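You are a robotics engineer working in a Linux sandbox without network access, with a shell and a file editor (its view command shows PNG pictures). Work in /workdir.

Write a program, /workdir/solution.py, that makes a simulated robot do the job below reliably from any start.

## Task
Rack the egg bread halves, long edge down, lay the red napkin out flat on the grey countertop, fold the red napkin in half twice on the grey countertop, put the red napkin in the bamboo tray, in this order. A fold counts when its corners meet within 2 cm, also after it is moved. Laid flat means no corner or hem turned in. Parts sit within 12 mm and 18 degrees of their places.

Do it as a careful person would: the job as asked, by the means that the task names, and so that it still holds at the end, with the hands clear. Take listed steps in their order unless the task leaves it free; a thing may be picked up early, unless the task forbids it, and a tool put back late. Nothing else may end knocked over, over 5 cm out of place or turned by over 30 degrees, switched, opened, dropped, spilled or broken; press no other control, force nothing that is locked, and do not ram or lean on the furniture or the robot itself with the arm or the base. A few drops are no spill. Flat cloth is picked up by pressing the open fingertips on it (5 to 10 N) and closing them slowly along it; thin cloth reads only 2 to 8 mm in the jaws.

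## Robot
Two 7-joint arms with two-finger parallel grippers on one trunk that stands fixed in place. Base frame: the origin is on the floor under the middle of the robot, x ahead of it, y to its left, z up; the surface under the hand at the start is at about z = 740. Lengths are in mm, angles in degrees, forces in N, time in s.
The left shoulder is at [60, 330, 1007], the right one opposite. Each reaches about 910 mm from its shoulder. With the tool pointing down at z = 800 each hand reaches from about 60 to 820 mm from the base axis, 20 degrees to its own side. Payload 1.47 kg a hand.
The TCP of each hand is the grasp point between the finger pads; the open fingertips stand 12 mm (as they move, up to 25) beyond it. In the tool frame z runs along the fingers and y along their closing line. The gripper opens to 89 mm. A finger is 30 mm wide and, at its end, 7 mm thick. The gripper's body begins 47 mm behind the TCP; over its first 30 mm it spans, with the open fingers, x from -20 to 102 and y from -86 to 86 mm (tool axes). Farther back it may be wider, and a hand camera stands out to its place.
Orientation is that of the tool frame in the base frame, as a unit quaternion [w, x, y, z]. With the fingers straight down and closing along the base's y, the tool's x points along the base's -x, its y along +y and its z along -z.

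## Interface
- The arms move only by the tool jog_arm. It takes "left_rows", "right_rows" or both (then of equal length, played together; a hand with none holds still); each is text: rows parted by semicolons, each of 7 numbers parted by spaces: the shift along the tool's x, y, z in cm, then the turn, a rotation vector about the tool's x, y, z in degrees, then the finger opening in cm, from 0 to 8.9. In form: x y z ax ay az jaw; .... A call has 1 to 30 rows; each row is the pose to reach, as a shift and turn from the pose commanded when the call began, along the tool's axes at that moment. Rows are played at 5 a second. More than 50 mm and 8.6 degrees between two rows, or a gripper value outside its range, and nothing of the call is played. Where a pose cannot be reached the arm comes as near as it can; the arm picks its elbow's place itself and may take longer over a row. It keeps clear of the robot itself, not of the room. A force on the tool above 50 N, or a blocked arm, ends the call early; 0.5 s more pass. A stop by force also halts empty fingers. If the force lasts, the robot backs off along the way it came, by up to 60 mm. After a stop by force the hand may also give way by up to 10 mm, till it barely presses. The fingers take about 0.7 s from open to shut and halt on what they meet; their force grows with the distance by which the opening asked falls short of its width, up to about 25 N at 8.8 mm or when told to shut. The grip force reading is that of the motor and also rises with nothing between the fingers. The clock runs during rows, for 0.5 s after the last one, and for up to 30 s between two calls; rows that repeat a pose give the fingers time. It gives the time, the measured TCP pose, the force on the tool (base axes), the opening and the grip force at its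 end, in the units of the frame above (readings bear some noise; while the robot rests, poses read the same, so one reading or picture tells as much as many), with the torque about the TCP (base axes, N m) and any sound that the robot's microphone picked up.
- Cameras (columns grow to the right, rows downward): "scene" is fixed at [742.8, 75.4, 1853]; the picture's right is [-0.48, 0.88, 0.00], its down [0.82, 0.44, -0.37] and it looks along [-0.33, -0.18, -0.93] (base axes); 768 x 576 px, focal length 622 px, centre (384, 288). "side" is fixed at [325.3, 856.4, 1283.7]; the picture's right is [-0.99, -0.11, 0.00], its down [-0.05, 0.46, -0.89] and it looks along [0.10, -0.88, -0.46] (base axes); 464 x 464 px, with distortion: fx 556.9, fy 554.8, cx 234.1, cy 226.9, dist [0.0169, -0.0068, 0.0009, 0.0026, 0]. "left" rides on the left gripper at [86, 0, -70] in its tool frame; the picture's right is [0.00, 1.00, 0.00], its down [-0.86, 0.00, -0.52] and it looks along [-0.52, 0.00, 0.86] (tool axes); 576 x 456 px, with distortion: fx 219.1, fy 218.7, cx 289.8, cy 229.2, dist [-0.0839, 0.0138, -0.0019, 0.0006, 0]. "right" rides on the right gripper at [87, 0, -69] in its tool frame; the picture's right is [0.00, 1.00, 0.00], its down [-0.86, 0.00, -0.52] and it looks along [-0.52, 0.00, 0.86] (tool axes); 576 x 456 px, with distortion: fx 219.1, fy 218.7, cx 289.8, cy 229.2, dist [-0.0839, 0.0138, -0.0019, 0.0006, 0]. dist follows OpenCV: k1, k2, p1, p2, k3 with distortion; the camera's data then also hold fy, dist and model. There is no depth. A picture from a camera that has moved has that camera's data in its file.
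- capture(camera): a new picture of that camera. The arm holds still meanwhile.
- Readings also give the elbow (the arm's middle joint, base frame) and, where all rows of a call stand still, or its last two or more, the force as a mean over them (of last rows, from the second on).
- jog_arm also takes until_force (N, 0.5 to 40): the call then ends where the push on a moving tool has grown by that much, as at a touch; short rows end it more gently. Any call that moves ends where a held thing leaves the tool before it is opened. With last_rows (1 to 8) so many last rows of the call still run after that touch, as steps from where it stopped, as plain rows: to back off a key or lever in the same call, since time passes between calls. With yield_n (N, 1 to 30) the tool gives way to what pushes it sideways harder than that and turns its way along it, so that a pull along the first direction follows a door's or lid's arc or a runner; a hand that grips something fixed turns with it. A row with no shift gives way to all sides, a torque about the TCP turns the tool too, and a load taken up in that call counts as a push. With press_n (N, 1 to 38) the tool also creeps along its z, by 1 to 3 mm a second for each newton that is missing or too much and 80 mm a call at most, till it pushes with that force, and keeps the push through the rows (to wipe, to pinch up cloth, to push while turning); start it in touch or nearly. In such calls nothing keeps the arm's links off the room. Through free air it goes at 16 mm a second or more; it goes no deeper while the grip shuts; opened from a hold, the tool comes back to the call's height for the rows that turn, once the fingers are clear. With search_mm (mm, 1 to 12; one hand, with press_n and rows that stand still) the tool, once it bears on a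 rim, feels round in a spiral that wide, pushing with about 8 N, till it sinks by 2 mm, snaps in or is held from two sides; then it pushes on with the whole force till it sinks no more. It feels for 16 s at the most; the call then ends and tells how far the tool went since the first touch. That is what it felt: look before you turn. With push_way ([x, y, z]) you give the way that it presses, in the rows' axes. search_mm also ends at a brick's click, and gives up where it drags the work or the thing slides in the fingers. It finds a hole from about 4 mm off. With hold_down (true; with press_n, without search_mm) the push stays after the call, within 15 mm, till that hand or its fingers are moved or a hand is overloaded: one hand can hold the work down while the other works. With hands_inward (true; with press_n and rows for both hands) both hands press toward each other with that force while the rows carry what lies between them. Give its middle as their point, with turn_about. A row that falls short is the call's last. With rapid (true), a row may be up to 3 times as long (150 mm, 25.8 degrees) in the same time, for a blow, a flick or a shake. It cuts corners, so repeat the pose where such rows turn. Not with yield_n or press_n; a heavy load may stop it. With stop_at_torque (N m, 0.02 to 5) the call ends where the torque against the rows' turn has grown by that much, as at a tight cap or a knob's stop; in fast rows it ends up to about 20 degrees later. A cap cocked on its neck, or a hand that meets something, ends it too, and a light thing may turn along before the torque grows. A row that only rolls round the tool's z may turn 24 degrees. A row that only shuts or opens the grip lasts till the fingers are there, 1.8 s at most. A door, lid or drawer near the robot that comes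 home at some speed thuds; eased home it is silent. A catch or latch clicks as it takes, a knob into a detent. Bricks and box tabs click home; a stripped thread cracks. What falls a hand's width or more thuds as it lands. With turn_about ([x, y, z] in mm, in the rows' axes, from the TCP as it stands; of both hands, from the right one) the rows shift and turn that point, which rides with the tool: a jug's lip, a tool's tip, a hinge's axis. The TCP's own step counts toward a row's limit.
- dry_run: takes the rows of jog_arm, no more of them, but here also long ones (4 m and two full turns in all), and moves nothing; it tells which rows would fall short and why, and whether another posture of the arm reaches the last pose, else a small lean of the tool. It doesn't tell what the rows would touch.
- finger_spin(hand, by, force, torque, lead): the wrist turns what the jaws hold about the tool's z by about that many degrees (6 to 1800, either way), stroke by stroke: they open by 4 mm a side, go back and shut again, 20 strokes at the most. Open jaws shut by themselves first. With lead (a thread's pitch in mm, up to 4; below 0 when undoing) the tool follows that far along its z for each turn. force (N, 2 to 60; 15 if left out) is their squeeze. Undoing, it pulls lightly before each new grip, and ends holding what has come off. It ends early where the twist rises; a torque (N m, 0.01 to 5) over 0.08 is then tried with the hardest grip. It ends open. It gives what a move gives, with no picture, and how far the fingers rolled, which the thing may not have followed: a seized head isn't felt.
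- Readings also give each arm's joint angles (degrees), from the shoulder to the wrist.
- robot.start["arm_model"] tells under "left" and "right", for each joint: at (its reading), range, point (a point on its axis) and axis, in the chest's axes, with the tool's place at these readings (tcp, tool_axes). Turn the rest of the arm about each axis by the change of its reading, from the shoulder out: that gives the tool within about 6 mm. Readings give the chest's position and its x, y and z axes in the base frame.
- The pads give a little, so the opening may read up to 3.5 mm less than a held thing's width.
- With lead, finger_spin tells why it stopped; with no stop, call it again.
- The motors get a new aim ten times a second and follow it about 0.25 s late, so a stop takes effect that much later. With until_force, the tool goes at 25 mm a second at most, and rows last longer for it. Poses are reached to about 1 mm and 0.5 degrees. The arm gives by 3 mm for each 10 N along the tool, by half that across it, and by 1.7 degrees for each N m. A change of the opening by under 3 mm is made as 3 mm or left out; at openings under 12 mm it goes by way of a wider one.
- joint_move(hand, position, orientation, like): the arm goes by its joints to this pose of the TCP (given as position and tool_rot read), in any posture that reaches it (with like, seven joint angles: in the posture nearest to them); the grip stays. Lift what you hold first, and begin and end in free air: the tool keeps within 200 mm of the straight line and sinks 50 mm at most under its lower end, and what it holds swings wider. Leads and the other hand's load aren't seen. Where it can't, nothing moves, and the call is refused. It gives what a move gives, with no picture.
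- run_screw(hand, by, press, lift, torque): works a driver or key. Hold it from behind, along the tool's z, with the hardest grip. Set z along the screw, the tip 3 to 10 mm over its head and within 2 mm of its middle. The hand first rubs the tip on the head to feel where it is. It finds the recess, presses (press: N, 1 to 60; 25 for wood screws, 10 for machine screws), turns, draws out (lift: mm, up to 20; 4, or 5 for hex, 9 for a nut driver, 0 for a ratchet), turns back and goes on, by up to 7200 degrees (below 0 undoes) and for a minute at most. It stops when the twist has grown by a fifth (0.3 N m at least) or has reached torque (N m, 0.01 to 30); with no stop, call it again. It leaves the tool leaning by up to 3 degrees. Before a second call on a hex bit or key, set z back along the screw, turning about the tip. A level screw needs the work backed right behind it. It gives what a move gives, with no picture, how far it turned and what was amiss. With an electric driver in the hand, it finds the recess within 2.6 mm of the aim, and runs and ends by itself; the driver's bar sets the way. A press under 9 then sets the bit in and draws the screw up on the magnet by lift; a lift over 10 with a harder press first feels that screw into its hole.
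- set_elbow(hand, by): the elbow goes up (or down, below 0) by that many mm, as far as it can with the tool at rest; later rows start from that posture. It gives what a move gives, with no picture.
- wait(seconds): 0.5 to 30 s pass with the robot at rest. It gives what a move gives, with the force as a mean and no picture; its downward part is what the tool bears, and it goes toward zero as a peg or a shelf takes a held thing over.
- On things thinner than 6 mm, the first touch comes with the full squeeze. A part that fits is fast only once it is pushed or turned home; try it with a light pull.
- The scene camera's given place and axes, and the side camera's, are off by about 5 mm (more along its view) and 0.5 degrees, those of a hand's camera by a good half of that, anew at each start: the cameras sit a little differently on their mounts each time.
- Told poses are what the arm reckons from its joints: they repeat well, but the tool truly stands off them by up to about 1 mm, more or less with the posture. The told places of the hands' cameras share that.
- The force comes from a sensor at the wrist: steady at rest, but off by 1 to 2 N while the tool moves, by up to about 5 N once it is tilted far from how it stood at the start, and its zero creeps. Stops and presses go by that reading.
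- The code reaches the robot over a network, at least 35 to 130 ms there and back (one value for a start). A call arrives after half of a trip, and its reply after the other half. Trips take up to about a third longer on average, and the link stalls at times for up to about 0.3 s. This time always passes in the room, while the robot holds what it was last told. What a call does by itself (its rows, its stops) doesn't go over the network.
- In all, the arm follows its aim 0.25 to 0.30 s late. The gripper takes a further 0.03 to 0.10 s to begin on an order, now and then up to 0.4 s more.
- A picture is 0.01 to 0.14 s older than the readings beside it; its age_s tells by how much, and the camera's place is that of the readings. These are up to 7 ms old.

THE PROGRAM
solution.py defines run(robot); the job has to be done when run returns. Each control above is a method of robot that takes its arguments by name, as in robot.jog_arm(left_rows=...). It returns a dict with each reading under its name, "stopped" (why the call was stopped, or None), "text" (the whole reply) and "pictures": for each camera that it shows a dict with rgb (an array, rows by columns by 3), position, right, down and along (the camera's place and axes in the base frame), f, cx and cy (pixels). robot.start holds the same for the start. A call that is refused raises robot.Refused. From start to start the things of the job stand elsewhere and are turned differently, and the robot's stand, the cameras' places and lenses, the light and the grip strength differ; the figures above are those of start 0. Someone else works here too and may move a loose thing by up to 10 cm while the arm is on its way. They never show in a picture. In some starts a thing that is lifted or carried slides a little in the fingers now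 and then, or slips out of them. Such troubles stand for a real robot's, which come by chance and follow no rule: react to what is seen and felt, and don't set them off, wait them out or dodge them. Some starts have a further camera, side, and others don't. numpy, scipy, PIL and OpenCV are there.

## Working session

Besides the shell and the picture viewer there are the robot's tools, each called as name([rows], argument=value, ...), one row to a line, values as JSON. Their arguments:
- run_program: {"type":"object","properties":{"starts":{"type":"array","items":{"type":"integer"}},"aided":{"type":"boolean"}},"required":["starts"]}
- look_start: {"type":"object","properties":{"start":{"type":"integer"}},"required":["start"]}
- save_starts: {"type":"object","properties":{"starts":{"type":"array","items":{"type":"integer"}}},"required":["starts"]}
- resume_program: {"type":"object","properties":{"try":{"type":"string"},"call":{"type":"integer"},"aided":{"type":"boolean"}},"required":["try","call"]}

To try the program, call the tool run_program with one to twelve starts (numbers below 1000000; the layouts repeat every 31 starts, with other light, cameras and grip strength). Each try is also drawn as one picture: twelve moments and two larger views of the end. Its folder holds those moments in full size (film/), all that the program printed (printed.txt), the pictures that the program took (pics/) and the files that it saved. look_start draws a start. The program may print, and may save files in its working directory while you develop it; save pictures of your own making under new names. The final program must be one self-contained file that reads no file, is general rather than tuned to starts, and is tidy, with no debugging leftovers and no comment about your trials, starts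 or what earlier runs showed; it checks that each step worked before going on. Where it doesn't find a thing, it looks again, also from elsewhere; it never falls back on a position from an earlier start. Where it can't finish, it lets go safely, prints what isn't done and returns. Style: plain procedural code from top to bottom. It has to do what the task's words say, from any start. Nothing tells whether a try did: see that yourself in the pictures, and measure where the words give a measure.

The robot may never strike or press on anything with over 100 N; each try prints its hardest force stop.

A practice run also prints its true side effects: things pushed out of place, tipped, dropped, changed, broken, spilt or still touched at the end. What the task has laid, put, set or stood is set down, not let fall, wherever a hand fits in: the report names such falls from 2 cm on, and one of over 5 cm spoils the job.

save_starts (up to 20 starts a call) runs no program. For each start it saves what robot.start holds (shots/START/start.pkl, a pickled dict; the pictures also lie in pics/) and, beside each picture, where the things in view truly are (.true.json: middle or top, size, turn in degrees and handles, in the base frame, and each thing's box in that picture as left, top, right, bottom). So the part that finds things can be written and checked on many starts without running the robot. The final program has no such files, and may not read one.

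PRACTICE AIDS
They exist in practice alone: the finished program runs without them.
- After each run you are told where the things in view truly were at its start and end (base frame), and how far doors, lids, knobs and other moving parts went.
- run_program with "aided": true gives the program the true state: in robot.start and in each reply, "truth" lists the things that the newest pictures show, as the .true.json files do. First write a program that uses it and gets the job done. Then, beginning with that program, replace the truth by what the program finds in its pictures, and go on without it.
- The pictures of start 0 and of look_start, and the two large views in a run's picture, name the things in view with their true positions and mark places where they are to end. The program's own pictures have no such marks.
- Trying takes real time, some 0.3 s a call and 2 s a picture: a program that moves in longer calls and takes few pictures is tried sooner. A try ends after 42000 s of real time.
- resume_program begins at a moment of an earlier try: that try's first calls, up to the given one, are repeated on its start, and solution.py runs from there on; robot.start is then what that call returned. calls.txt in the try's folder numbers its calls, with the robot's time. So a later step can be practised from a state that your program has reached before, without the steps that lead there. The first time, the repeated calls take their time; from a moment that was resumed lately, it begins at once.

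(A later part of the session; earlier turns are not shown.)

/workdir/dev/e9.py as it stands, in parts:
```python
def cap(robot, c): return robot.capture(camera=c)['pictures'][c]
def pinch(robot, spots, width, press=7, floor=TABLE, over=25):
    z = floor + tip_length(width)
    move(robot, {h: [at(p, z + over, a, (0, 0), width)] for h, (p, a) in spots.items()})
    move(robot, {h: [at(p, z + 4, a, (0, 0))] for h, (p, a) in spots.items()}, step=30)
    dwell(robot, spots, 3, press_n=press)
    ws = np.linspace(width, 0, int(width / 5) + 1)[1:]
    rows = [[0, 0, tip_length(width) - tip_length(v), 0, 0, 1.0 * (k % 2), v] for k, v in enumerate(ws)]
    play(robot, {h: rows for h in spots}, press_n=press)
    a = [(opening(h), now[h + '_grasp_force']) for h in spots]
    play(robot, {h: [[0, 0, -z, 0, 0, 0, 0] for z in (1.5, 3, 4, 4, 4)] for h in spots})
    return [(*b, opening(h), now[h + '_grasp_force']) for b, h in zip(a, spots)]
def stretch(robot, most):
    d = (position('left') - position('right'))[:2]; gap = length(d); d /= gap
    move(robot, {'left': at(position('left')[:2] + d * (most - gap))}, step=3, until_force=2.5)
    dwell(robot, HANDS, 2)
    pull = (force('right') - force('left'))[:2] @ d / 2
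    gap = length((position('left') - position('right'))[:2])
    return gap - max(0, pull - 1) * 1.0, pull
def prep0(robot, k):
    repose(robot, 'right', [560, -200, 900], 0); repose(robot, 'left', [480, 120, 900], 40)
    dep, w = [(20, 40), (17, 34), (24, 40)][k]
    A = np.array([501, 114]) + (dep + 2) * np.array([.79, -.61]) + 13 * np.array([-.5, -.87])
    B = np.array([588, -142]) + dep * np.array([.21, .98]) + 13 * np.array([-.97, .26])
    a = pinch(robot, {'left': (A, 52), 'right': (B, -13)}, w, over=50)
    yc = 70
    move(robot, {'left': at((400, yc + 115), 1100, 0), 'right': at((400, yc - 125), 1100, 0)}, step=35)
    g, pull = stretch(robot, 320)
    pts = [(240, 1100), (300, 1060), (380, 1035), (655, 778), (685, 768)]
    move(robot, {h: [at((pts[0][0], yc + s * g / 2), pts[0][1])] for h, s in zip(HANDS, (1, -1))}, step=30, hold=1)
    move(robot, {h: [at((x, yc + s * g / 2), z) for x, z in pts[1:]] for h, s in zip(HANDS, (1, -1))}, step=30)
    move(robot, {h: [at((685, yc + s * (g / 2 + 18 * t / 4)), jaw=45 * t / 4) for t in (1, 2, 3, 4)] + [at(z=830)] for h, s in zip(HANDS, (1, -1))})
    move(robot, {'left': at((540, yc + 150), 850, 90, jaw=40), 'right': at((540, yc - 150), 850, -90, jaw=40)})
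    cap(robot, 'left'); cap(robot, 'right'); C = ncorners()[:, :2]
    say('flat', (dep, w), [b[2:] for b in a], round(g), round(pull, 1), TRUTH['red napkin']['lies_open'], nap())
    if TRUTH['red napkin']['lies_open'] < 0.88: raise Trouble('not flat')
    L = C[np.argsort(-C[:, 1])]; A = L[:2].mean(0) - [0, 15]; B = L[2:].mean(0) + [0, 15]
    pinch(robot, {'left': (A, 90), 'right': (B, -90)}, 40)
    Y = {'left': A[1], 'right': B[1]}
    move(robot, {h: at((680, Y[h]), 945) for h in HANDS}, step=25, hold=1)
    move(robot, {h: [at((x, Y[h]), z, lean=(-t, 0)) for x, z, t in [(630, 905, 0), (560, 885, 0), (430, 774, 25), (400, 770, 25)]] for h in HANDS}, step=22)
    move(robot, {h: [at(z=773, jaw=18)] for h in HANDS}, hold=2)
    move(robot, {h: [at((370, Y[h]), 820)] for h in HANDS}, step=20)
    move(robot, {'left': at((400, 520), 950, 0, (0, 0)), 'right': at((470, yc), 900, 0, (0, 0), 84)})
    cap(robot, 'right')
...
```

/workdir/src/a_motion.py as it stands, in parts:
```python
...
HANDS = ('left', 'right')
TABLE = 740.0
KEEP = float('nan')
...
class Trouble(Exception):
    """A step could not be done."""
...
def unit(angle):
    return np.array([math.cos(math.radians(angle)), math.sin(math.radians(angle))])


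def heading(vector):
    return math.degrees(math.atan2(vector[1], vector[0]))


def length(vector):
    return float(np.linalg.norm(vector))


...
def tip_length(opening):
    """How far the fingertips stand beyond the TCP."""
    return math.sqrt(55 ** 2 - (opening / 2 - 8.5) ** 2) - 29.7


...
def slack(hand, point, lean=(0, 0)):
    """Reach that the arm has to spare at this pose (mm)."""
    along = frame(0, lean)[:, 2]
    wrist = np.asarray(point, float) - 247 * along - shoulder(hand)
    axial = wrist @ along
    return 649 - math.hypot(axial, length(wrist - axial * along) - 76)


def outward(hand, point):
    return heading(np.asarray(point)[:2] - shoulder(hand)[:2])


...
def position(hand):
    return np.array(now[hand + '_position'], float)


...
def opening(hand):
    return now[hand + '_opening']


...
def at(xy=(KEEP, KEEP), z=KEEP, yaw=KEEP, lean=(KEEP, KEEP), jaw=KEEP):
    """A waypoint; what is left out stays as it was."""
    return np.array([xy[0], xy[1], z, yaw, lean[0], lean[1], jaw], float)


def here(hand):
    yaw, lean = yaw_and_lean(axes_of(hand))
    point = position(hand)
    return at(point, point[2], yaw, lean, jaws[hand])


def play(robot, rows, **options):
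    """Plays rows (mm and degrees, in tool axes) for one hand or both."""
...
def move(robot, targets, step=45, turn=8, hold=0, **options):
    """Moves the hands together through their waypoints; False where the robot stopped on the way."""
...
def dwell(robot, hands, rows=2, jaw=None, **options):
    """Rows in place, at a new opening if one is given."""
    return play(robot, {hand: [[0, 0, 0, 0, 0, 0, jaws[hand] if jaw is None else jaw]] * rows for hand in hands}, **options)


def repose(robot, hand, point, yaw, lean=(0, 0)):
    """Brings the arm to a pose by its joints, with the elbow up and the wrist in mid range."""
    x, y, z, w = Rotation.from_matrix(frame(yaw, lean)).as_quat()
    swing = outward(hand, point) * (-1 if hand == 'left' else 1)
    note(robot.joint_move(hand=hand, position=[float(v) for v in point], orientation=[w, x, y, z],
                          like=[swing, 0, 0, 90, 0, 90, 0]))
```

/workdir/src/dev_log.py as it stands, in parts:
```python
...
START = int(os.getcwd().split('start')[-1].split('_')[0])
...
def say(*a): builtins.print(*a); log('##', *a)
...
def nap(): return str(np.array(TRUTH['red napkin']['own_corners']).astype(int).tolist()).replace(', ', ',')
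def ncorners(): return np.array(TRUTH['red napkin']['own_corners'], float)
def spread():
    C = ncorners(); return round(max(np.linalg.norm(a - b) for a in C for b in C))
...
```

run_program(starts=[0,31,62,93,124,155,186,217,248,279,310,341], aided=true)

```text
start 0: the program ran to its end; ended at 84 s after 42 calls; force stops 0; side effects: none; picture: runs/016_start0/film.png
truly, at the start (base frame, mm): toast rack middle [685.0, -398.0, 761.0], turned -78.0 degrees; egg bread half middle [324.0, -199.0, 748.0], turned 51.0 degrees; egg bread half middle [438.0, -300.0, 748.0], turned 13.0 degrees; egg bread half middle [690.0, -153.0, 748.0], turned -110.0 degrees; egg bread half middle [582.0, -242.0, 748.0], turned -88.0 degrees; red napkin middle [486.0, -54.0, 755.0], its own corners [[443.0, -83.0, 741.0], [381.0, -41.0, 755.0], [501.0, 114.0, 741.0], [588.0, -142.0, 741.0]], 37% lying open; grey countertop top [548.0, 153.0, 740.0], turned 90.0 degrees; napkin tray top [336.0, -463.0, 745.0], turned -91.0 degrees; bamboo tray middle [336.0, -463.0, 755.0], turned -91.0 degrees
truly, at the end (base frame, mm): toast rack middle [685.0, -398.0, 761.0], turned -78.0 degrees; egg bread half middle [324.0, -199.0, 748.0], turned 51.0 degrees; egg bread half middle [438.0, -300.0, 748.0], turned 13.0 degrees; egg bread half middle [692.0, -171.0, 748.0], turned -108.0 degrees; egg bread half middle [582.0, -242.0, 748.0], turned -88.0 degrees; red napkin middle [443.0, -23.0, 748.0], its own corners [[489.0, 75.0, 741.0], [483.0, 89.0, 741.0], [513.0, 62.0, 741.0], [504.0, 52.0, 741.0]], 26% lying open; grey countertop top [548.0, 153.0, 740.0], turned 90.0 degrees; napkin tray top [336.0, -463.0, 745.0], turned -91.0 degrees
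flat (20, 40) [(6.0, 3.5), (2.0, 25.1)] 276 1.9 0.95 [[372,-88,752],[386,241,741],[713,209,747],[698,-88,741]]
FOLD2 (82, 84) [(5.6, 2.6, 2.8, 25.0)] [754, 746, 770, 768] spread 43 [[489,75,741],[483,89,741],[513,62,741],[504,52,741]]

start 31: the program ran to its end; ended at 100 s after 57 calls; force stops 0; side effects: pressed on wallx- with the arm or base; picture: runs/016_start31/film.png
truly, at the start (base frame, mm): toast rack middle [685.0, -398.0, 761.0], turned -78.0 degrees; egg bread half middle [324.0, -199.0, 748.0], turned 51.0 degrees; egg bread half middle [438.0, -300.0, 748.0], turned 13.0 degrees; egg bread half middle [690.0, -153.0, 748.0], turned -110.0 degrees; egg bread half middle [582.0, -242.0, 748.0], turned -88.0 degrees; red napkin middle [486.0, -54.0, 755.0], its own corners [[443.0, -83.0, 741.0], [381.0, -41.0, 755.0], [501.0, 114.0, 741.0], [588.0, -142.0, 741.0]], 37% lying open; grey countertop top [548.0, 153.0, 740.0], turned 90.0 degrees; napkin tray top [336.0, -463.0, 745.0], turned -91.0 degrees; bamboo tray middle [336.0, -463.0, 755.0], turned -91.0 degrees
truly, at the end (base frame, mm): toast rack middle [685.0, -398.0, 761.0], turned -78.0 degrees; egg bread half middle [324.0, -199.0, 748.0], turned 51.0 degrees; egg bread half middle [438.0, -300.0, 748.0], turned 13.0 degrees; egg bread half middle [692.0, -168.0, 748.0], turned -108.0 degrees; egg bread half middle [582.0, -242.0, 748.0], turned -88.0 degrees; red napkin middle [341.0, -207.0, 764.0], its own corners [[354.0, -154.0, 752.0], [328.0, -171.0, 758.0], [309.0, -122.0, 741.0], [336.0, -173.0, 759.0]], 19% lying open; grey countertop top [548.0, 153.0, 740.0], turned 90.0 degrees; napkin tray top [336.0, -463.0, 745.0], turned -91.0 degrees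; bamboo tray middle [336.0, -463.0, 755.0], turned -91.0 degrees
flat (17, 34) [(2.1, 22.0), (2.1, 21.6)] 273 1.5 0.95 [[373,-104,749],[370,227,741],[697,222,742],[698,-85,741]]
FOLD2 (105, 84) [(6.3, 6.8, 4.5, 2.9)] [748, 751, 777, 770] spread 39 [[498,79,741],[497,78,742],[528,55,741],[505,50,741]]
TRAY 0 [(6.0, 6.7, 3.9, 21.7)] [790, 802, 830, 790] spread 60 [341.0, -207.0, 764.0] [[354,-154,752],[328,-171,758],[309,-122,741],[336,-173,759]]

start 62: the program ran to its end; ended at 79 s after 42 calls; force stops 0; side effects: none; picture: runs/016_start62/film.png
truly, at the start (base frame, mm): toast rack middle [685.0, -398.0, 761.0], turned -78.0 degrees; egg bread half middle [324.0, -199.0, 748.0], turned 51.0 degrees; egg bread half middle [438.0, -300.0, 748.0], turned 13.0 degrees; egg bread half middle [690.0, -153.0, 748.0], turned -110.0 degrees; egg bread half middle [582.0, -242.0, 748.0], turned -88.0 degrees; red napkin middle [486.0, -54.0, 755.0], its own corners [[443.0, -83.0, 741.0], [381.0, -41.0, 755.0], [501.0, 114.0, 741.0], [588.0, -142.0, 741.0]], 37% lying open; grey countertop top [548.0, 153.0, 740.0], turned 90.0 degrees; napkin tray top [336.0, -463.0, 745.0], turned -91.0 degrees; bamboo tray middle [336.0, -463.0, 755.0], turned -91.0 degrees
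truly, at the end (base frame, mm): toast rack middle [685.0, -398.0, 761.0], turned -78.0 degrees; egg bread half middle [324.0, -199.0, 748.0], turned 51.0 degrees; egg bread half middle [438.0, -300.0, 748.0], turned 13.0 degrees; egg bread half middle [692.0, -171.0, 748.0], turned -108.0 degrees; egg bread half middle [582.0, -242.0, 748.0], turned -88.0 degrees; red napkin middle [482.0, 26.0, 752.0], its own corners [[447.0, -32.0, 741.0], [592.0, 136.0, 741.0], [526.0, 64.0, 741.0], [556.0, 22.0, 741.0]], 29% lying open; grey countertop top [548.0, 153.0, 740.0], turned 90.0 degrees; napkin tray top [336.0, -463.0, 745.0], turned -91.0 degrees
flat (24, 40) [(1.7, 27.9), (1.7, 26.8)] 277 2.3 0.91 [[390,-104,752],[377,225,741],[705,229,741],[694,-68,741]]
FOLD2 (125, 84) [(11.5, 27.8, 11.5, 27.9)] [741, 741, 767, 800] spread 222 [[447,-32,741],[592,136,741],[526,64,741],[556,22,741]]

start 93: the program ran to its end; ended at 76 s after 42 calls; force stops 0; side effects: none; picture: runs/016_start93/film.png
truly, at the start (base frame, mm): toast rack middle [686.0, -397.0, 761.0], turned -78.0 degrees; egg bread half middle [324.0, -199.0, 748.0], turned 51.0 degrees; egg bread half middle [438.0, -300.0, 748.0], turned 13.0 degrees; egg bread half middle [690.0, -152.0, 748.0], turned -110.0 degrees; egg bread half middle [582.0, -242.0, 748.0], turned -88.0 degrees; red napkin middle [486.0, -53.0, 755.0], its own corners [[443.0, -82.0, 741.0], [381.0, -41.0, 755.0], [501.0, 114.0, 741.0], [589.0, -141.0, 741.0]], 37% lying open; grey countertop top [548.0, 153.0, 740.0], turned 90.0 degrees; napkin tray top [336.0, -463.0, 745.0], turned -91.0 degrees; bamboo tray middle [336.0, -463.0, 755.0], turned -91.0 degrees
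truly, at the end (base frame, mm): toast rack middle [686.0, -397.0, 761.0], turned -78.0 degrees; egg bread half middle [324.0, -199.0, 748.0], turned 51.0 degrees; egg bread half middle [438.0, -300.0, 748.0], turned 13.0 degrees; egg bread half middle [692.0, -169.0, 748.0], turned -108.0 degrees; egg bread half middle [582.0, -242.0, 748.0], turned -88.0 degrees; red napkin middle [466.0, 25.0, 753.0], its own corners [[472.0, -39.0, 741.0], [438.0, 185.0, 742.0], [528.0, 67.0, 762.0], [536.0, 49.0, 748.0]], 26% lying open; grey countertop top [548.0, 153.0, 740.0], turned 90.0 degrees; napkin tray top [336.0, -463.0, 745.0], turned -91.0 degrees
flat (20, 40) [(1.7, 28.0), (2.9, 3.0)] 273 1.8 0.95 [[370,-88,751],[384,240,741],[712,220,741],[697,-87,741]]
FOLD2 (105, 70) [(12.7, 26.6, 12.7, 27.2)] [741, 741, 758, 775] spread 227 [[472,-39,741],[438,185,742],[528,67,762],[536,49,748]]

start 124: the program ran to its end; ended at 38 s after 16 calls; force stops 0; side effects: none; picture: runs/016_start124/film.png
truly, at the start (base frame, mm): toast rack middle [685.0, -398.0, 761.0], turned -78.0 degrees; egg bread half middle [324.0, -199.0, 748.0], turned 51.0 degrees; egg bread half middle [438.0, -300.0, 748.0], turned 13.0 degrees; egg bread half middle [690.0, -153.0, 748.0], turned -110.0 degrees; egg bread half middle [582.0, -242.0, 748.0], turned -88.0 degrees; red napkin middle [486.0, -54.0, 755.0], its own corners [[443.0, -83.0, 741.0], [381.0, -41.0, 755.0], [501.0, 114.0, 741.0], [588.0, -142.0, 741.0]], 37% lying open; grey countertop top [548.0, 153.0, 740.0], turned 90.0 degrees; napkin tray top [336.0, -463.0, 745.0], turned -91.0 degrees; bamboo tray middle [336.0, -463.0, 755.0], turned -91.0 degrees
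truly, at the end (base frame, mm): toast rack middle [685.0, -398.0, 761.0], turned -78.0 degrees; egg bread half middle [324.0, -199.0, 748.0], turned 51.0 degrees; egg bread half middle [438.0, -300.0, 748.0], turned 13.0 degrees; egg bread half middle [696.0, -194.0, 748.0], turned -111.0 degrees; egg bread half middle [582.0, -242.0, 748.0], turned -88.0 degrees; red napkin middle [497.0, -79.0, 752.0], its own corners [[415.0, -62.0, 742.0], [494.0, -45.0, 741.0], [421.0, -162.0, 748.0], [696.0, -107.0, 741.0]], 32% lying open; grey countertop top [548.0, 153.0, 740.0], turned 90.0 degrees; napkin tray top [336.0, -463.0, 745.0], turned -91.0 degrees; bamboo tray middle [336.0, -463.0, 755.0], turned -91.0 degrees
flat (17, 34) [(0.0, 22.7), (2.0, 27.5)] 320 0.2 0.32 [[415,-62,742],[494,-45,741],[421,-162,748],[696,-107,741]]
EXC Trouble('not flat') [('run', 229), ('main', 281), ('prep0', 266)]

start 155: the program ran to its end; ended at 76 s after 42 calls; force stops 0; side effects: none; picture: runs/016_start155/film.png
truly, at the start (base frame, mm): toast rack middle [686.0, -397.0, 761.0], turned -78.0 degrees; egg bread half middle [324.0, -199.0, 748.0], turned 51.0 degrees; egg bread half middle [438.0, -300.0, 748.0], turned 13.0 degrees; egg bread half middle [690.0, -152.0, 748.0], turned -110.0 degrees; egg bread half middle [582.0, -242.0, 748.0], turned -88.0 degrees; red napkin middle [486.0, -53.0, 755.0], its own corners [[443.0, -82.0, 741.0], [381.0, -41.0, 755.0], [501.0, 114.0, 741.0], [589.0, -141.0, 741.0]], 37% lying open; grey countertop top [548.0, 153.0, 740.0], turned 90.0 degrees; napkin tray top [336.0, -463.0, 745.0], turned -91.0 degrees; bamboo tray middle [336.0, -463.0, 755.0], turned -91.0 degrees
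truly, at the end (base frame, mm): toast rack middle [686.0, -397.0, 761.0], turned -78.0 degrees; egg bread half middle [324.0, -199.0, 748.0], turned 51.0 degrees; egg bread half middle [438.0, -300.0, 748.0], turned 13.0 degrees; egg bread half middle [692.0, -171.0, 748.0], turned -108.0 degrees; egg bread half middle [582.0, -242.0, 748.0], turned -88.0 degrees; red napkin middle [458.0, -23.0, 745.0], its own corners [[516.0, 71.0, 743.0], [511.0, 57.0, 743.0], [529.0, 58.0, 749.0], [552.0, 39.0, 741.0]], 28% lying open; grey countertop top [548.0, 153.0, 740.0], turned 90.0 degrees; napkin tray top [336.0, -463.0, 745.0], turned -91.0 degrees
flat (24, 40) [(1.6, 28.2), (1.6, 28.2)] 277 1.8 0.88 [[393,-105,753],[382,224,741],[680,220,741],[693,-71,741]]
FOLD2 (105, 84) [(5.7, 3.3, 2.4, 27.4)] [756, 772, 775, 774] spread 48 [[516,71,743],[511,57,743],[529,58,749],[552,39,741]]

start 186: the program ran to its end; ended at 80 s after 42 calls; force stops 0; side effects: none; picture: runs/016_start186/film.png
truly, at the start (base frame, mm): toast rack middle [686.0, -397.0, 761.0], turned -78.0 degrees; egg bread half middle [324.0, -199.0, 748.0], turned 51.0 degrees; egg bread half middle [438.0, -300.0, 748.0], turned 13.0 degrees; egg bread half middle [690.0, -152.0, 748.0], turned -110.0 degrees; egg bread half middle [582.0, -242.0, 748.0], turned -88.0 degrees; red napkin middle [486.0, -53.0, 755.0], its own corners [[443.0, -82.0, 741.0], [381.0, -41.0, 755.0], [501.0, 114.0, 741.0], [589.0, -141.0, 741.0]], 37% lying open; grey countertop top [548.0, 153.0, 740.0], turned 90.0 degrees; napkin tray top [336.0, -463.0, 745.0], turned -91.0 degrees; bamboo tray middle [336.0, -463.0, 755.0], turned -91.0 degrees
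truly, at the end (base frame, mm): toast rack middle [686.0, -397.0, 761.0], turned -78.0 degrees; egg bread half middle [324.0, -199.0, 748.0], turned 51.0 degrees; egg bread half middle [438.0, -300.0, 748.0], turned 13.0 degrees; egg bread half middle [692.0, -170.0, 748.0], turned -108.0 degrees; egg bread half middle [582.0, -242.0, 748.0], turned -88.0 degrees; red napkin middle [474.0, -13.0, 748.0], its own corners [[585.0, 10.0, 741.0], [546.0, 64.0, 741.0], [578.0, 21.0, 748.0], [556.0, 34.0, 741.0]], 27% lying open; grey countertop top [548.0, 153.0, 740.0], turned 90.0 degrees; napkin tray top [336.0, -463.0, 745.0], turned -91.0 degrees
flat (20, 40) [(1.6, 19.7), (1.9, 21.2)] 275 1.9 0.92 [[370,-88,751],[383,242,741],[688,182,741],[697,-77,741]]
FOLD2 (125, 84) [(5.6, 3.2, 5.3, 2.7)] [809, 762, 802, 783] spread 67 [[585,10,741],[546,64,741],[578,21,748],[556,34,741]]

start 217: the program ran to its end; ended at 39 s after 16 calls; force stops 0; side effects: none; picture: runs/016_start217/film.png
truly, at the start (base frame, mm): toast rack middle [685.0, -398.0, 761.0], turned -78.0 degrees; egg bread half middle [324.0, -199.0, 748.0], turned 51.0 degrees; egg bread half middle [438.0, -300.0, 748.0], turned 13.0 degrees; egg bread half middle [690.0, -153.0, 748.0], turned -110.0 degrees; egg bread half middle [582.0, -242.0, 748.0], turned -88.0 degrees; red napkin middle [486.0, -54.0, 755.0], its own corners [[443.0, -83.0, 741.0], [381.0, -41.0, 755.0], [501.0, 114.0, 741.0], [588.0, -142.0, 741.0]], 37% lying open; grey countertop top [548.0, 153.0, 740.0], turned 90.0 degrees; napkin tray top [336.0, -463.0, 745.0], turned -91.0 degrees; bamboo tray middle [336.0, -463.0, 755.0], turned -91.0 degrees
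truly, at the end (base frame, mm): toast rack middle [685.0, -398.0, 761.0], turned -78.0 degrees; egg bread half middle [324.0, -199.0, 748.0], turned 51.0 degrees; egg bread half middle [438.0, -300.0, 748.0], turned 13.0 degrees; egg bread half middle [694.0, -191.0, 748.0], turned -105.0 degrees; egg bread half middle [582.0, -242.0, 748.0], turned -88.0 degrees; red napkin middle [500.0, -85.0, 750.0], its own corners [[438.0, -195.0, 760.0], [486.0, -55.0, 741.0], [430.0, -152.0, 748.0], [679.0, -118.0, 741.0]], 35% lying open; grey countertop top [548.0, 153.0, 740.0], turned 90.0 degrees; napkin tray top [336.0, -463.0, 745.0], turned -91.0 degrees; bamboo tray middle [336.0, -463.0, 755.0], turned -91.0 degrees
flat (17, 34) [(0.0, 17.7), (2.1, 26.6)] 319 0.0 0.35 [[438,-195,760],[486,-55,741],[430,-152,748],[679,-118,741]]
EXC Trouble('not flat') [('run', 229), ('main', 281), ('prep0', 266)]

start 248: the program ran to its end; ended at 38 s after 16 calls; force stops 0; side effects: none; picture: runs/016_start248/film.png
truly, at the start (base frame, mm): toast rack middle [685.0, -398.0, 761.0], turned -78.0 degrees; egg bread half middle [324.0, -199.0, 748.0], turned 51.0 degrees; egg bread half middle [438.0, -300.0, 748.0], turned 13.0 degrees; egg bread half middle [690.0, -153.0, 748.0], turned -110.0 degrees; egg bread half middle [582.0, -242.0, 748.0], turned -88.0 degrees; red napkin middle [486.0, -54.0, 755.0], its own corners [[443.0, -83.0, 741.0], [381.0, -41.0, 755.0], [501.0, 114.0, 741.0], [588.0, -142.0, 741.0]], 37% lying open; grey countertop top [548.0, 153.0, 740.0], turned 90.0 degrees; napkin tray top [336.0, -463.0, 745.0], turned -91.0 degrees; bamboo tray middle [336.0, -463.0, 755.0], turned -91.0 degrees
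truly, at the end (base frame, mm): toast rack middle [685.0, -398.0, 761.0], turned -78.0 degrees; egg bread half middle [324.0, -199.0, 748.0], turned 51.0 degrees; egg bread half middle [438.0, -300.0, 748.0], turned 13.0 degrees; egg bread half middle [692.0, -178.0, 748.0], turned -106.0 degrees; egg bread half middle [582.0, -242.0, 748.0], turned -88.0 degrees; red napkin middle [553.0, 61.0, 743.0], its own corners [[420.0, -122.0, 753.0], [378.0, 205.0, 741.0], [667.0, 206.0, 741.0], [674.0, -52.0, 741.0]], 83% lying open; grey countertop top [548.0, 153.0, 740.0], turned 90.0 degrees; napkin tray top [336.0, -463.0, 745.0], turned -91.0 degrees; bamboo tray middle [336.0, -463.0, 755.0], turned -91.0 degrees
flat (24, 40) [(1.7, 22.9), (1.7, 23.0)] 293 2.0 0.83 [[420,-122,753],[378,205,741],[667,206,741],[674,-52,741]]
EXC Trouble('not flat') [('run', 229), ('main', 281), ('prep0', 266)]

start 279: the program ran to its end; ended at 110 s after 57 calls; force stops 0; side effects: napkin is still touched; picture: runs/016_start279/film.png
truly, at the start (base frame, mm): toast rack middle [686.0, -397.0, 761.0], turned -78.0 degrees; egg bread half middle [324.0, -199.0, 748.0], turned 51.0 degrees; egg bread half middle [438.0, -300.0, 748.0], turned 13.0 degrees; egg bread half middle [690.0, -152.0, 748.0], turned -110.0 degrees; egg bread half middle [582.0, -242.0, 748.0], turned -88.0 degrees; red napkin middle [486.0, -53.0, 755.0], its own corners [[443.0, -82.0, 741.0], [381.0, -41.0, 755.0], [501.0, 114.0, 741.0], [589.0, -141.0, 741.0]], 37% lying open; grey countertop top [548.0, 153.0, 740.0], turned 90.0 degrees; napkin tray top [336.0, -463.0, 745.0], turned -91.0 degrees; bamboo tray middle [336.0, -463.0, 755.0], turned -91.0 degrees
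truly, at the end (base frame, mm): toast rack middle [686.0, -397.0, 761.0], turned -78.0 degrees; egg bread half middle [324.0, -199.0, 748.0], turned 51.0 degrees; egg bread half middle [438.0, -300.0, 748.0], turned 13.0 degrees; egg bread half middle [691.0, -170.0, 748.0], turned -107.0 degrees; egg bread half middle [582.0, -242.0, 748.0], turned -88.0 degrees; red napkin middle [224.0, -477.0, 764.0], its own corners [[304.0, -463.0, 746.0], [268.0, -478.0, 745.0], [289.0, -533.0, 746.0], [278.0, -449.0, 746.0]], 17% lying open; grey countertop top [548.0, 153.0, 740.0], turned 90.0 degrees; napkin tray top [336.0, -463.0, 745.0], turned -91.0 degrees; bamboo tray middle [336.0, -463.0, 755.0], turned -91.0 degrees
flat (20, 40) [(1.6, 27.5), (2.0, 28.1)] 275 1.4 0.94 [[373,-88,753],[385,241,741],[710,218,759],[699,-74,741]]
FOLD2 (105, 84) [(5.6, 4.5, 2.4, 27.6)] [758, 769, 789, 775] spread 26 [[532,70,742],[525,65,743],[541,52,748],[537,45,741]]
TRAY 2 [(12.8, 26.4, 12.4, 25.8)] [902, 898, 898, 877] spread 85 [224.0, -477.0, 764.0] [[304,-463,746],[268,-478,745],[289,-533,746],[278,-449,746]]

start 310: the program ran to its end; ended at 79 s after 42 calls; force stops 0; side effects: none; picture: runs/016_start310/film.png
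truly, at the start (base frame, mm): toast rack middle [685.0, -398.0, 761.0], turned -78.0 degrees; egg bread half middle [324.0, -199.0, 748.0], turned 51.0 degrees; egg bread half middle [438.0, -300.0, 748.0], turned 13.0 degrees; egg bread half middle [690.0, -153.0, 748.0], turned -110.0 degrees; egg bread half middle [582.0, -242.0, 748.0], turned -88.0 degrees; red napkin middle [486.0, -54.0, 755.0], its own corners [[443.0, -83.0, 741.0], [381.0, -41.0, 755.0], [501.0, 114.0, 741.0], [588.0, -142.0, 741.0]], 37% lying open; grey countertop top [548.0, 153.0, 740.0], turned 90.0 degrees; napkin tray top [336.0, -463.0, 745.0], turned -91.0 degrees; bamboo tray middle [336.0, -463.0, 755.0], turned -91.0 degrees
truly, at the end (base frame, mm): toast rack middle [685.0, -398.0, 761.0], turned -78.0 degrees; egg bread half middle [324.0, -199.0, 748.0], turned 51.0 degrees; egg bread half middle [438.0, -300.0, 748.0], turned 13.0 degrees; egg bread half middle [692.0, -180.0, 748.0], turned -107.0 degrees; egg bread half middle [582.0, -242.0, 748.0], turned -88.0 degrees; red napkin middle [477.0, -10.0, 746.0], its own corners [[607.0, 16.0, 744.0], [560.0, 70.0, 741.0], [563.0, 11.0, 755.0], [550.0, 57.0, 741.0]], 29% lying open; grey countertop top [548.0, 153.0, 740.0], turned 90.0 degrees; napkin tray top [336.0, -463.0, 745.0], turned -91.0 degrees
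flat (17, 34) [(1.6, 28.4), (2.0, 27.6)] 295 2.1 0.9 [[430,-90,741],[364,211,741],[693,218,753],[697,-98,741]]
FOLD2 (125, 84) [(9.6, 27.7, 9.2, 27.5)] [801, 754, 805, 770] spread 72 [[607,16,744],[560,70,741],[563,11,755],[550,57,741]]

start 341: the program ran to its end; ended at 77 s after 42 calls; force stops 0; side effects: none; picture: runs/016_start341/film.png
truly, at the start (base frame, mm): toast rack middle [685.0, -398.0, 761.0], turned -78.0 degrees; egg bread half middle [324.0, -199.0, 748.0], turned 51.0 degrees; egg bread half middle [438.0, -300.0, 748.0], turned 13.0 degrees; egg bread half middle [690.0, -153.0, 748.0], turned -110.0 degrees; egg bread half middle [582.0, -242.0, 748.0], turned -88.0 degrees; red napkin middle [486.0, -54.0, 755.0], its own corners [[443.0, -83.0, 741.0], [381.0, -41.0, 755.0], [501.0, 114.0, 741.0], [588.0, -142.0, 741.0]], 37% lying open; grey countertop top [548.0, 153.0, 740.0], turned 90.0 degrees; napkin tray top [336.0, -463.0, 745.0], turned -91.0 degrees; bamboo tray middle [336.0, -463.0, 755.0], turned -91.0 degrees
truly, at the end (base frame, mm): toast rack middle [685.0, -398.0, 761.0], turned -78.0 degrees; egg bread half middle [324.0, -199.0, 748.0], turned 51.0 degrees; egg bread half middle [438.0, -300.0, 748.0], turned 13.0 degrees; egg bread half middle [691.0, -171.0, 748.0], turned -108.0 degrees; egg bread half middle [582.0, -242.0, 748.0], turned -88.0 degrees; red napkin middle [467.0, 19.0, 755.0], its own corners [[453.0, -46.0, 741.0], [468.0, 171.0, 741.0], [524.0, 76.0, 755.0], [541.0, 46.0, 751.0]], 25% lying open; grey countertop top [548.0, 153.0, 740.0], turned 90.0 degrees; napkin tray top [336.0, -463.0, 745.0], turned -91.0 degrees
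flat (24, 40) [(1.5, 27.0), (1.5, 27.3)] 277 1.6 0.88 [[392,-106,752],[381,224,741],[691,187,741],[695,-78,741]]
FOLD2 (105, 70) [(12.7, 26.8, 12.7, 26.8)] [741, 741, 755, 775] spread 218 [[453,-46,741],[468,171,741],[524,76,755],[541,46,751]]
```

```bash
cd /workdir; python3 - <<'E'
s=open('dev/e9.py').read()
head=s[:s.index('def prep0')]
head=head.replace("def pinch(robot, spots, width, press=7, floor=TABLE, over=25):","def pinch(robot, spots, width, press=7, floor=TABLE, over=25, to=0):").replace("np.linspace(width, 0, int(width / 5) + 1)","np.linspace(width, to, int((width - to) / 5) + 1)").replace("    a = [(opening(h), now","    if to: return\n    a = [(opening(h), now")
open('dev/lib1.py','w').write(head+'''
def reach(h, xy, z, yaw=KEEP, lean=(0, 0), jaw=KEEP):
    lean = np.array(lean, float); toward = -unit(outward(h, xy))
    for t in range(0, 50, 2):
        if slack(h, [*xy, z], lean + toward * t) >= 12: break
    return at(xy, z, yaw, lean + toward * t, jaw)
def flat0(robot):
    repose(robot, 'right', [560, -200, 900], 0); repose(robot, 'left', [480, 120, 900], 40)
    dep, w = 20, 40
    A = np.array([501, 114]) + (dep + 2) * np.array([.79, -.61]) + 13 * np.array([-.5, -.87])
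    B = np.array([588, -142]) + dep * np.array([.21, .98]) + 13 * np.array([-.97, .26])
    a = pinch(robot, {'left': (A, 52), 'right': (B, -13)}, w, over=50)
    yc = 105
    move(robot, {'left': at((400, yc + 115), 1100, 0), 'right': at((400, yc - 125), 1100, 0)}, step=35)
    g, pull = stretch(robot, 320)
    pts = [(240, 1100), (300, 1060), (380, 1035), (655, 778), (680, 768)]
    move(robot, {h: [at((pts[0][0], yc + s * g / 2), pts[0][1])] for h, s in zip(HANDS, (1, -1))}, step=30, hold=1)
    move(robot, {h: [at((x, yc + s * g / 2), z) for x, z in pts[1:]] for h, s in zip(HANDS, (1, -1))}, step=30)
    move(robot, {h: [at((680, yc + s * (g / 2 + 18 * t / 4)), jaw=45 * t / 4) for t in (1, 2, 3, 4)] + [at(z=830)] for h, s in zip(HANDS, (1, -1))})
    move(robot, {'left': at((540, yc + 150), 850, 90, jaw=40), 'right': at((540, yc - 150), 850, -90, jaw=40)})
    cap(robot, 'left'); cap(robot, 'right')
    if TRUTH['red napkin']['lies_open'] < 0.88: raise Trouble('not flat')
def lay2(robot, end, phi, d, gap, yaws, run=260, top=945):
    """two hands, line direction phi (right to left), laid down along d so that the crease ends at end"""
    u = unit(phi); sg = {'left': 1, 'right': -1}
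    W = lambda h, s, z, t: reach(h, end + d * s + u * sg[h] * gap / 2, z, yaws[h], d * t)
    move(robot, {h: W(h, -run, top, 0) for h in HANDS}, step=25, turn=5, hold=1)
    cap(robot, 'side')
    move(robot, {h: [W(h, s, z, t) for s, z, t in [(-run + 45, top - 40, 0), (-run + 110, top - 60, 5), (-25, 776, 25), (0, 772, 25)]] for h in HANDS}, step=22)
    cap(robot, 'side')
    move(robot, {h: [at(z=774, jaw=18)] for h in HANDS}, hold=2)
    move(robot, {h: [W(h, 30, 820, 25)] for h in HANDS}, step=20)
def fold1(robot, phi=90, expose=0):
    C = ncorners()[:, :2]
    L = C[np.argsort(-C[:, 1])]; A = L[:2].mean(0) + [expose / 2, -15]; B = L[2:].mean(0) + [expose / 2, 15]
    pinch(robot, {'left': (A, 90), 'right': (B, -90)}, 40)
    move(robot, {h: at(z=900) for h in HANDS}, step=25)
    end = np.array([400, 100.]) if phi == 90 else np.array([420, 30.])
    lay2(robot, end, phi, unit(phi + 90), length(A - B), {'left': phi, 'right': phi - 180})
def follow(robot, h, pts, end, d, side=(0, 0), **kw):
    return move(robot, {h: [reach(h, end + d * s, z, lean=d * t + side) for s, z, t in pts]}, step=22, **kw)
''')
E
cat > dev/e10.py <<'E'
def main(robot):
    k = START // 31 % 12; R = 'right'; L = 'left'
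    flat0(robot); info = ''
    if k >= 8:
        ex = {8: 12, 9: 25, 10: 12, 11: 0}[k]
        fold1(robot, 145, ex)
        u = unit(55)
        move(robot, {L: at((600, 260), 880, 55, (0, 0), 40), R: at((420, 0), 880, -125, (0, 0), 40)})
        cap(robot, L); cap(robot, R); C = ncorners()[:, :2]; say('fold1', ex, nap())
        EB = C[:2].mean(0); ET = C[2:].mean(0); v = C[1] + C[2] - C[0] - C[3]; phi = heading(v) - 90; u = unit(phi)
        e = (EB - ET) @ u; M = (EB + ET) / 2 - u * 164
        if k == 11:
            pinch(robot, {R: (M + u * 14, phi - 180)}, 40)
            move(robot, {R: at(z=825), L: at(ET - u * 15, 860, phi, (0, 0), 88)}, step=20)
            cap(robot, L); cap(robot, 'side')
            a = pinch(robot, {L: (ET - u * 25, phi)}, 88)
        else:
            over = {8: e - 2, 9: e - 3, 10: e + 6}[k]
            a = pinch(robot, {L: (EB + u * (15 - over), phi), R: (M + u * 14, phi - 180)}, 40)
        info = f'exposed {e:.0f}'
        cap(robot, L); cap(robot, R)
        gap = length((position(L) - position(R))[:2])
        move(robot, {h: at(z=900) for h in HANDS}, step=22)
        cap(robot, L)
        lay2(robot, np.array([380, 60.]), 90, unit(180), gap, {L: 90, R: -90})
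        move(robot, {L: at((400, 520), 950, 0, (0, 0)), R: at((480, 60), 900, 0, (0, 0), 84)})
    else:
        fold1(robot)
        move(robot, {L: at((400, 520), 950, 0, (0, 0)), R: at((470, 100), 900, 0, (0, 0), 84)})
        cap(robot, R); C = ncorners(); x0 = C[:, 0].mean() - 164; y0 = C[:, 1].mean()
        d = np.array([0, -1.]); side = np.zeros(2)
        if k < 3:
            off, w, pitch = [(12, 40, 45), (22, 60, 30), (12, 40, 0)][k]
            P = np.array([x0 + off, y0]); a = pinch(robot, {R: (P, 0)}, w); cap(robot, R)
            side = np.array([pitch, 0.]); end = np.array([400, -90.])
            move(robot, {R: [at(P + [40, 0], 880, lean=side / 2), reach(R, end - 330 * d, 1010, lean=side)]}, step=22, hold=2)
            cap(robot, 'side'); cap(robot, R); info = nap()
            follow(robot, R, [(-290, 965, 0), (-210, 940, 0), (-25, 782, 15), (0, 774, 15)], end, d, side)
        elif k < 7:
            P = np.array([x0 + (82 if k != 5 else 100), y0])
            if k < 6:
                pinch(robot, {R: (P, 0)}, 88, to=22); cap(robot, R)
                w = 60 if k != 4 else 80
                move(robot, {R: [at(z=position(R)[2] + 8), at(jaw=w)]})
                a = pinch(robot, {R: (P, 0)}, w, over=8)
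            else:
                move(robot, {R: [at(P + [20, 0], 800, 0, (40, 0), 88), at(P, 740 + 12 * .77 + 15 * .64 + 4)]}, step=30)
                dwell(robot, [R], 3, press_n=7)
                play(robot, {R: [[0, 0, tip_length(88) - tip_length(v), 0, 0, 1.0 * (j % 2), v] for j, v in enumerate(np.linspace(88, 0, 18)[1:])]}, press_n=7)
                play(robot, {R: [[0, 0, -z, 0, 0, 0, 0] for z in (1.5, 3, 4, 4, 4)]}); a = opening(R); side = np.array([40, 0.])
            cap(robot, R); end = np.array([P[0] - 60, -70])
            move(robot, {R: [at(z=870), reach(R, end - 260 * d, 925, lean=side)]}, step=22, hold=2)
            cap(robot, 'side'); cap(robot, R); info = nap()
            follow(robot, R, [(-215, 885, 0), (-130, 865, 0), (-25, 787, 25), (0, 779, 25)], end, d, side)
        else:
            P = np.array([x0 + 14, y0 - 165 + 22]); a = pinch(robot, {R: (P, 0)}, 40); d = -d
            arc = [at((P[0], y0 - 135 * math.cos(t)), 768 + 135 * math.sin(t), lean=(0, 25 * t / 3)) for t in np.linspace(0, 3.1, 13)[1:]]
            move(robot, {R: arc[:6]}); cap(robot, 'side'); cap(robot, R); info = nap()
            move(robot, {R: [reach(R, p[:2], p[2]) for p in arc[6:]]}); end = position(R)[:2]
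        cap(robot, 'side')
        dwell(robot, [R], 2, jaw=26)
        move(robot, {R: reach(R, end + (60 if 3 <= k < 7 else 30) * d, 815, lean=here(R)[4:6])}, step=15)
        cap(robot, 'side'); c = np.array(TRUTH['red napkin']['centre'][:2])
        move(robot, {R: at(c + [10, 0], 900, 0, (0, 0), 84)})
    cap(robot, 'side'); cap(robot, R)
    say('FOLD2', k, a, info, 'spread', spread(), nap())
E
cat src/a_motion.py src/dev_log.py dev/lib1.py dev/e10.py > solution.py; python3 -m py_compile solution.py
```

```text
(no output)
```

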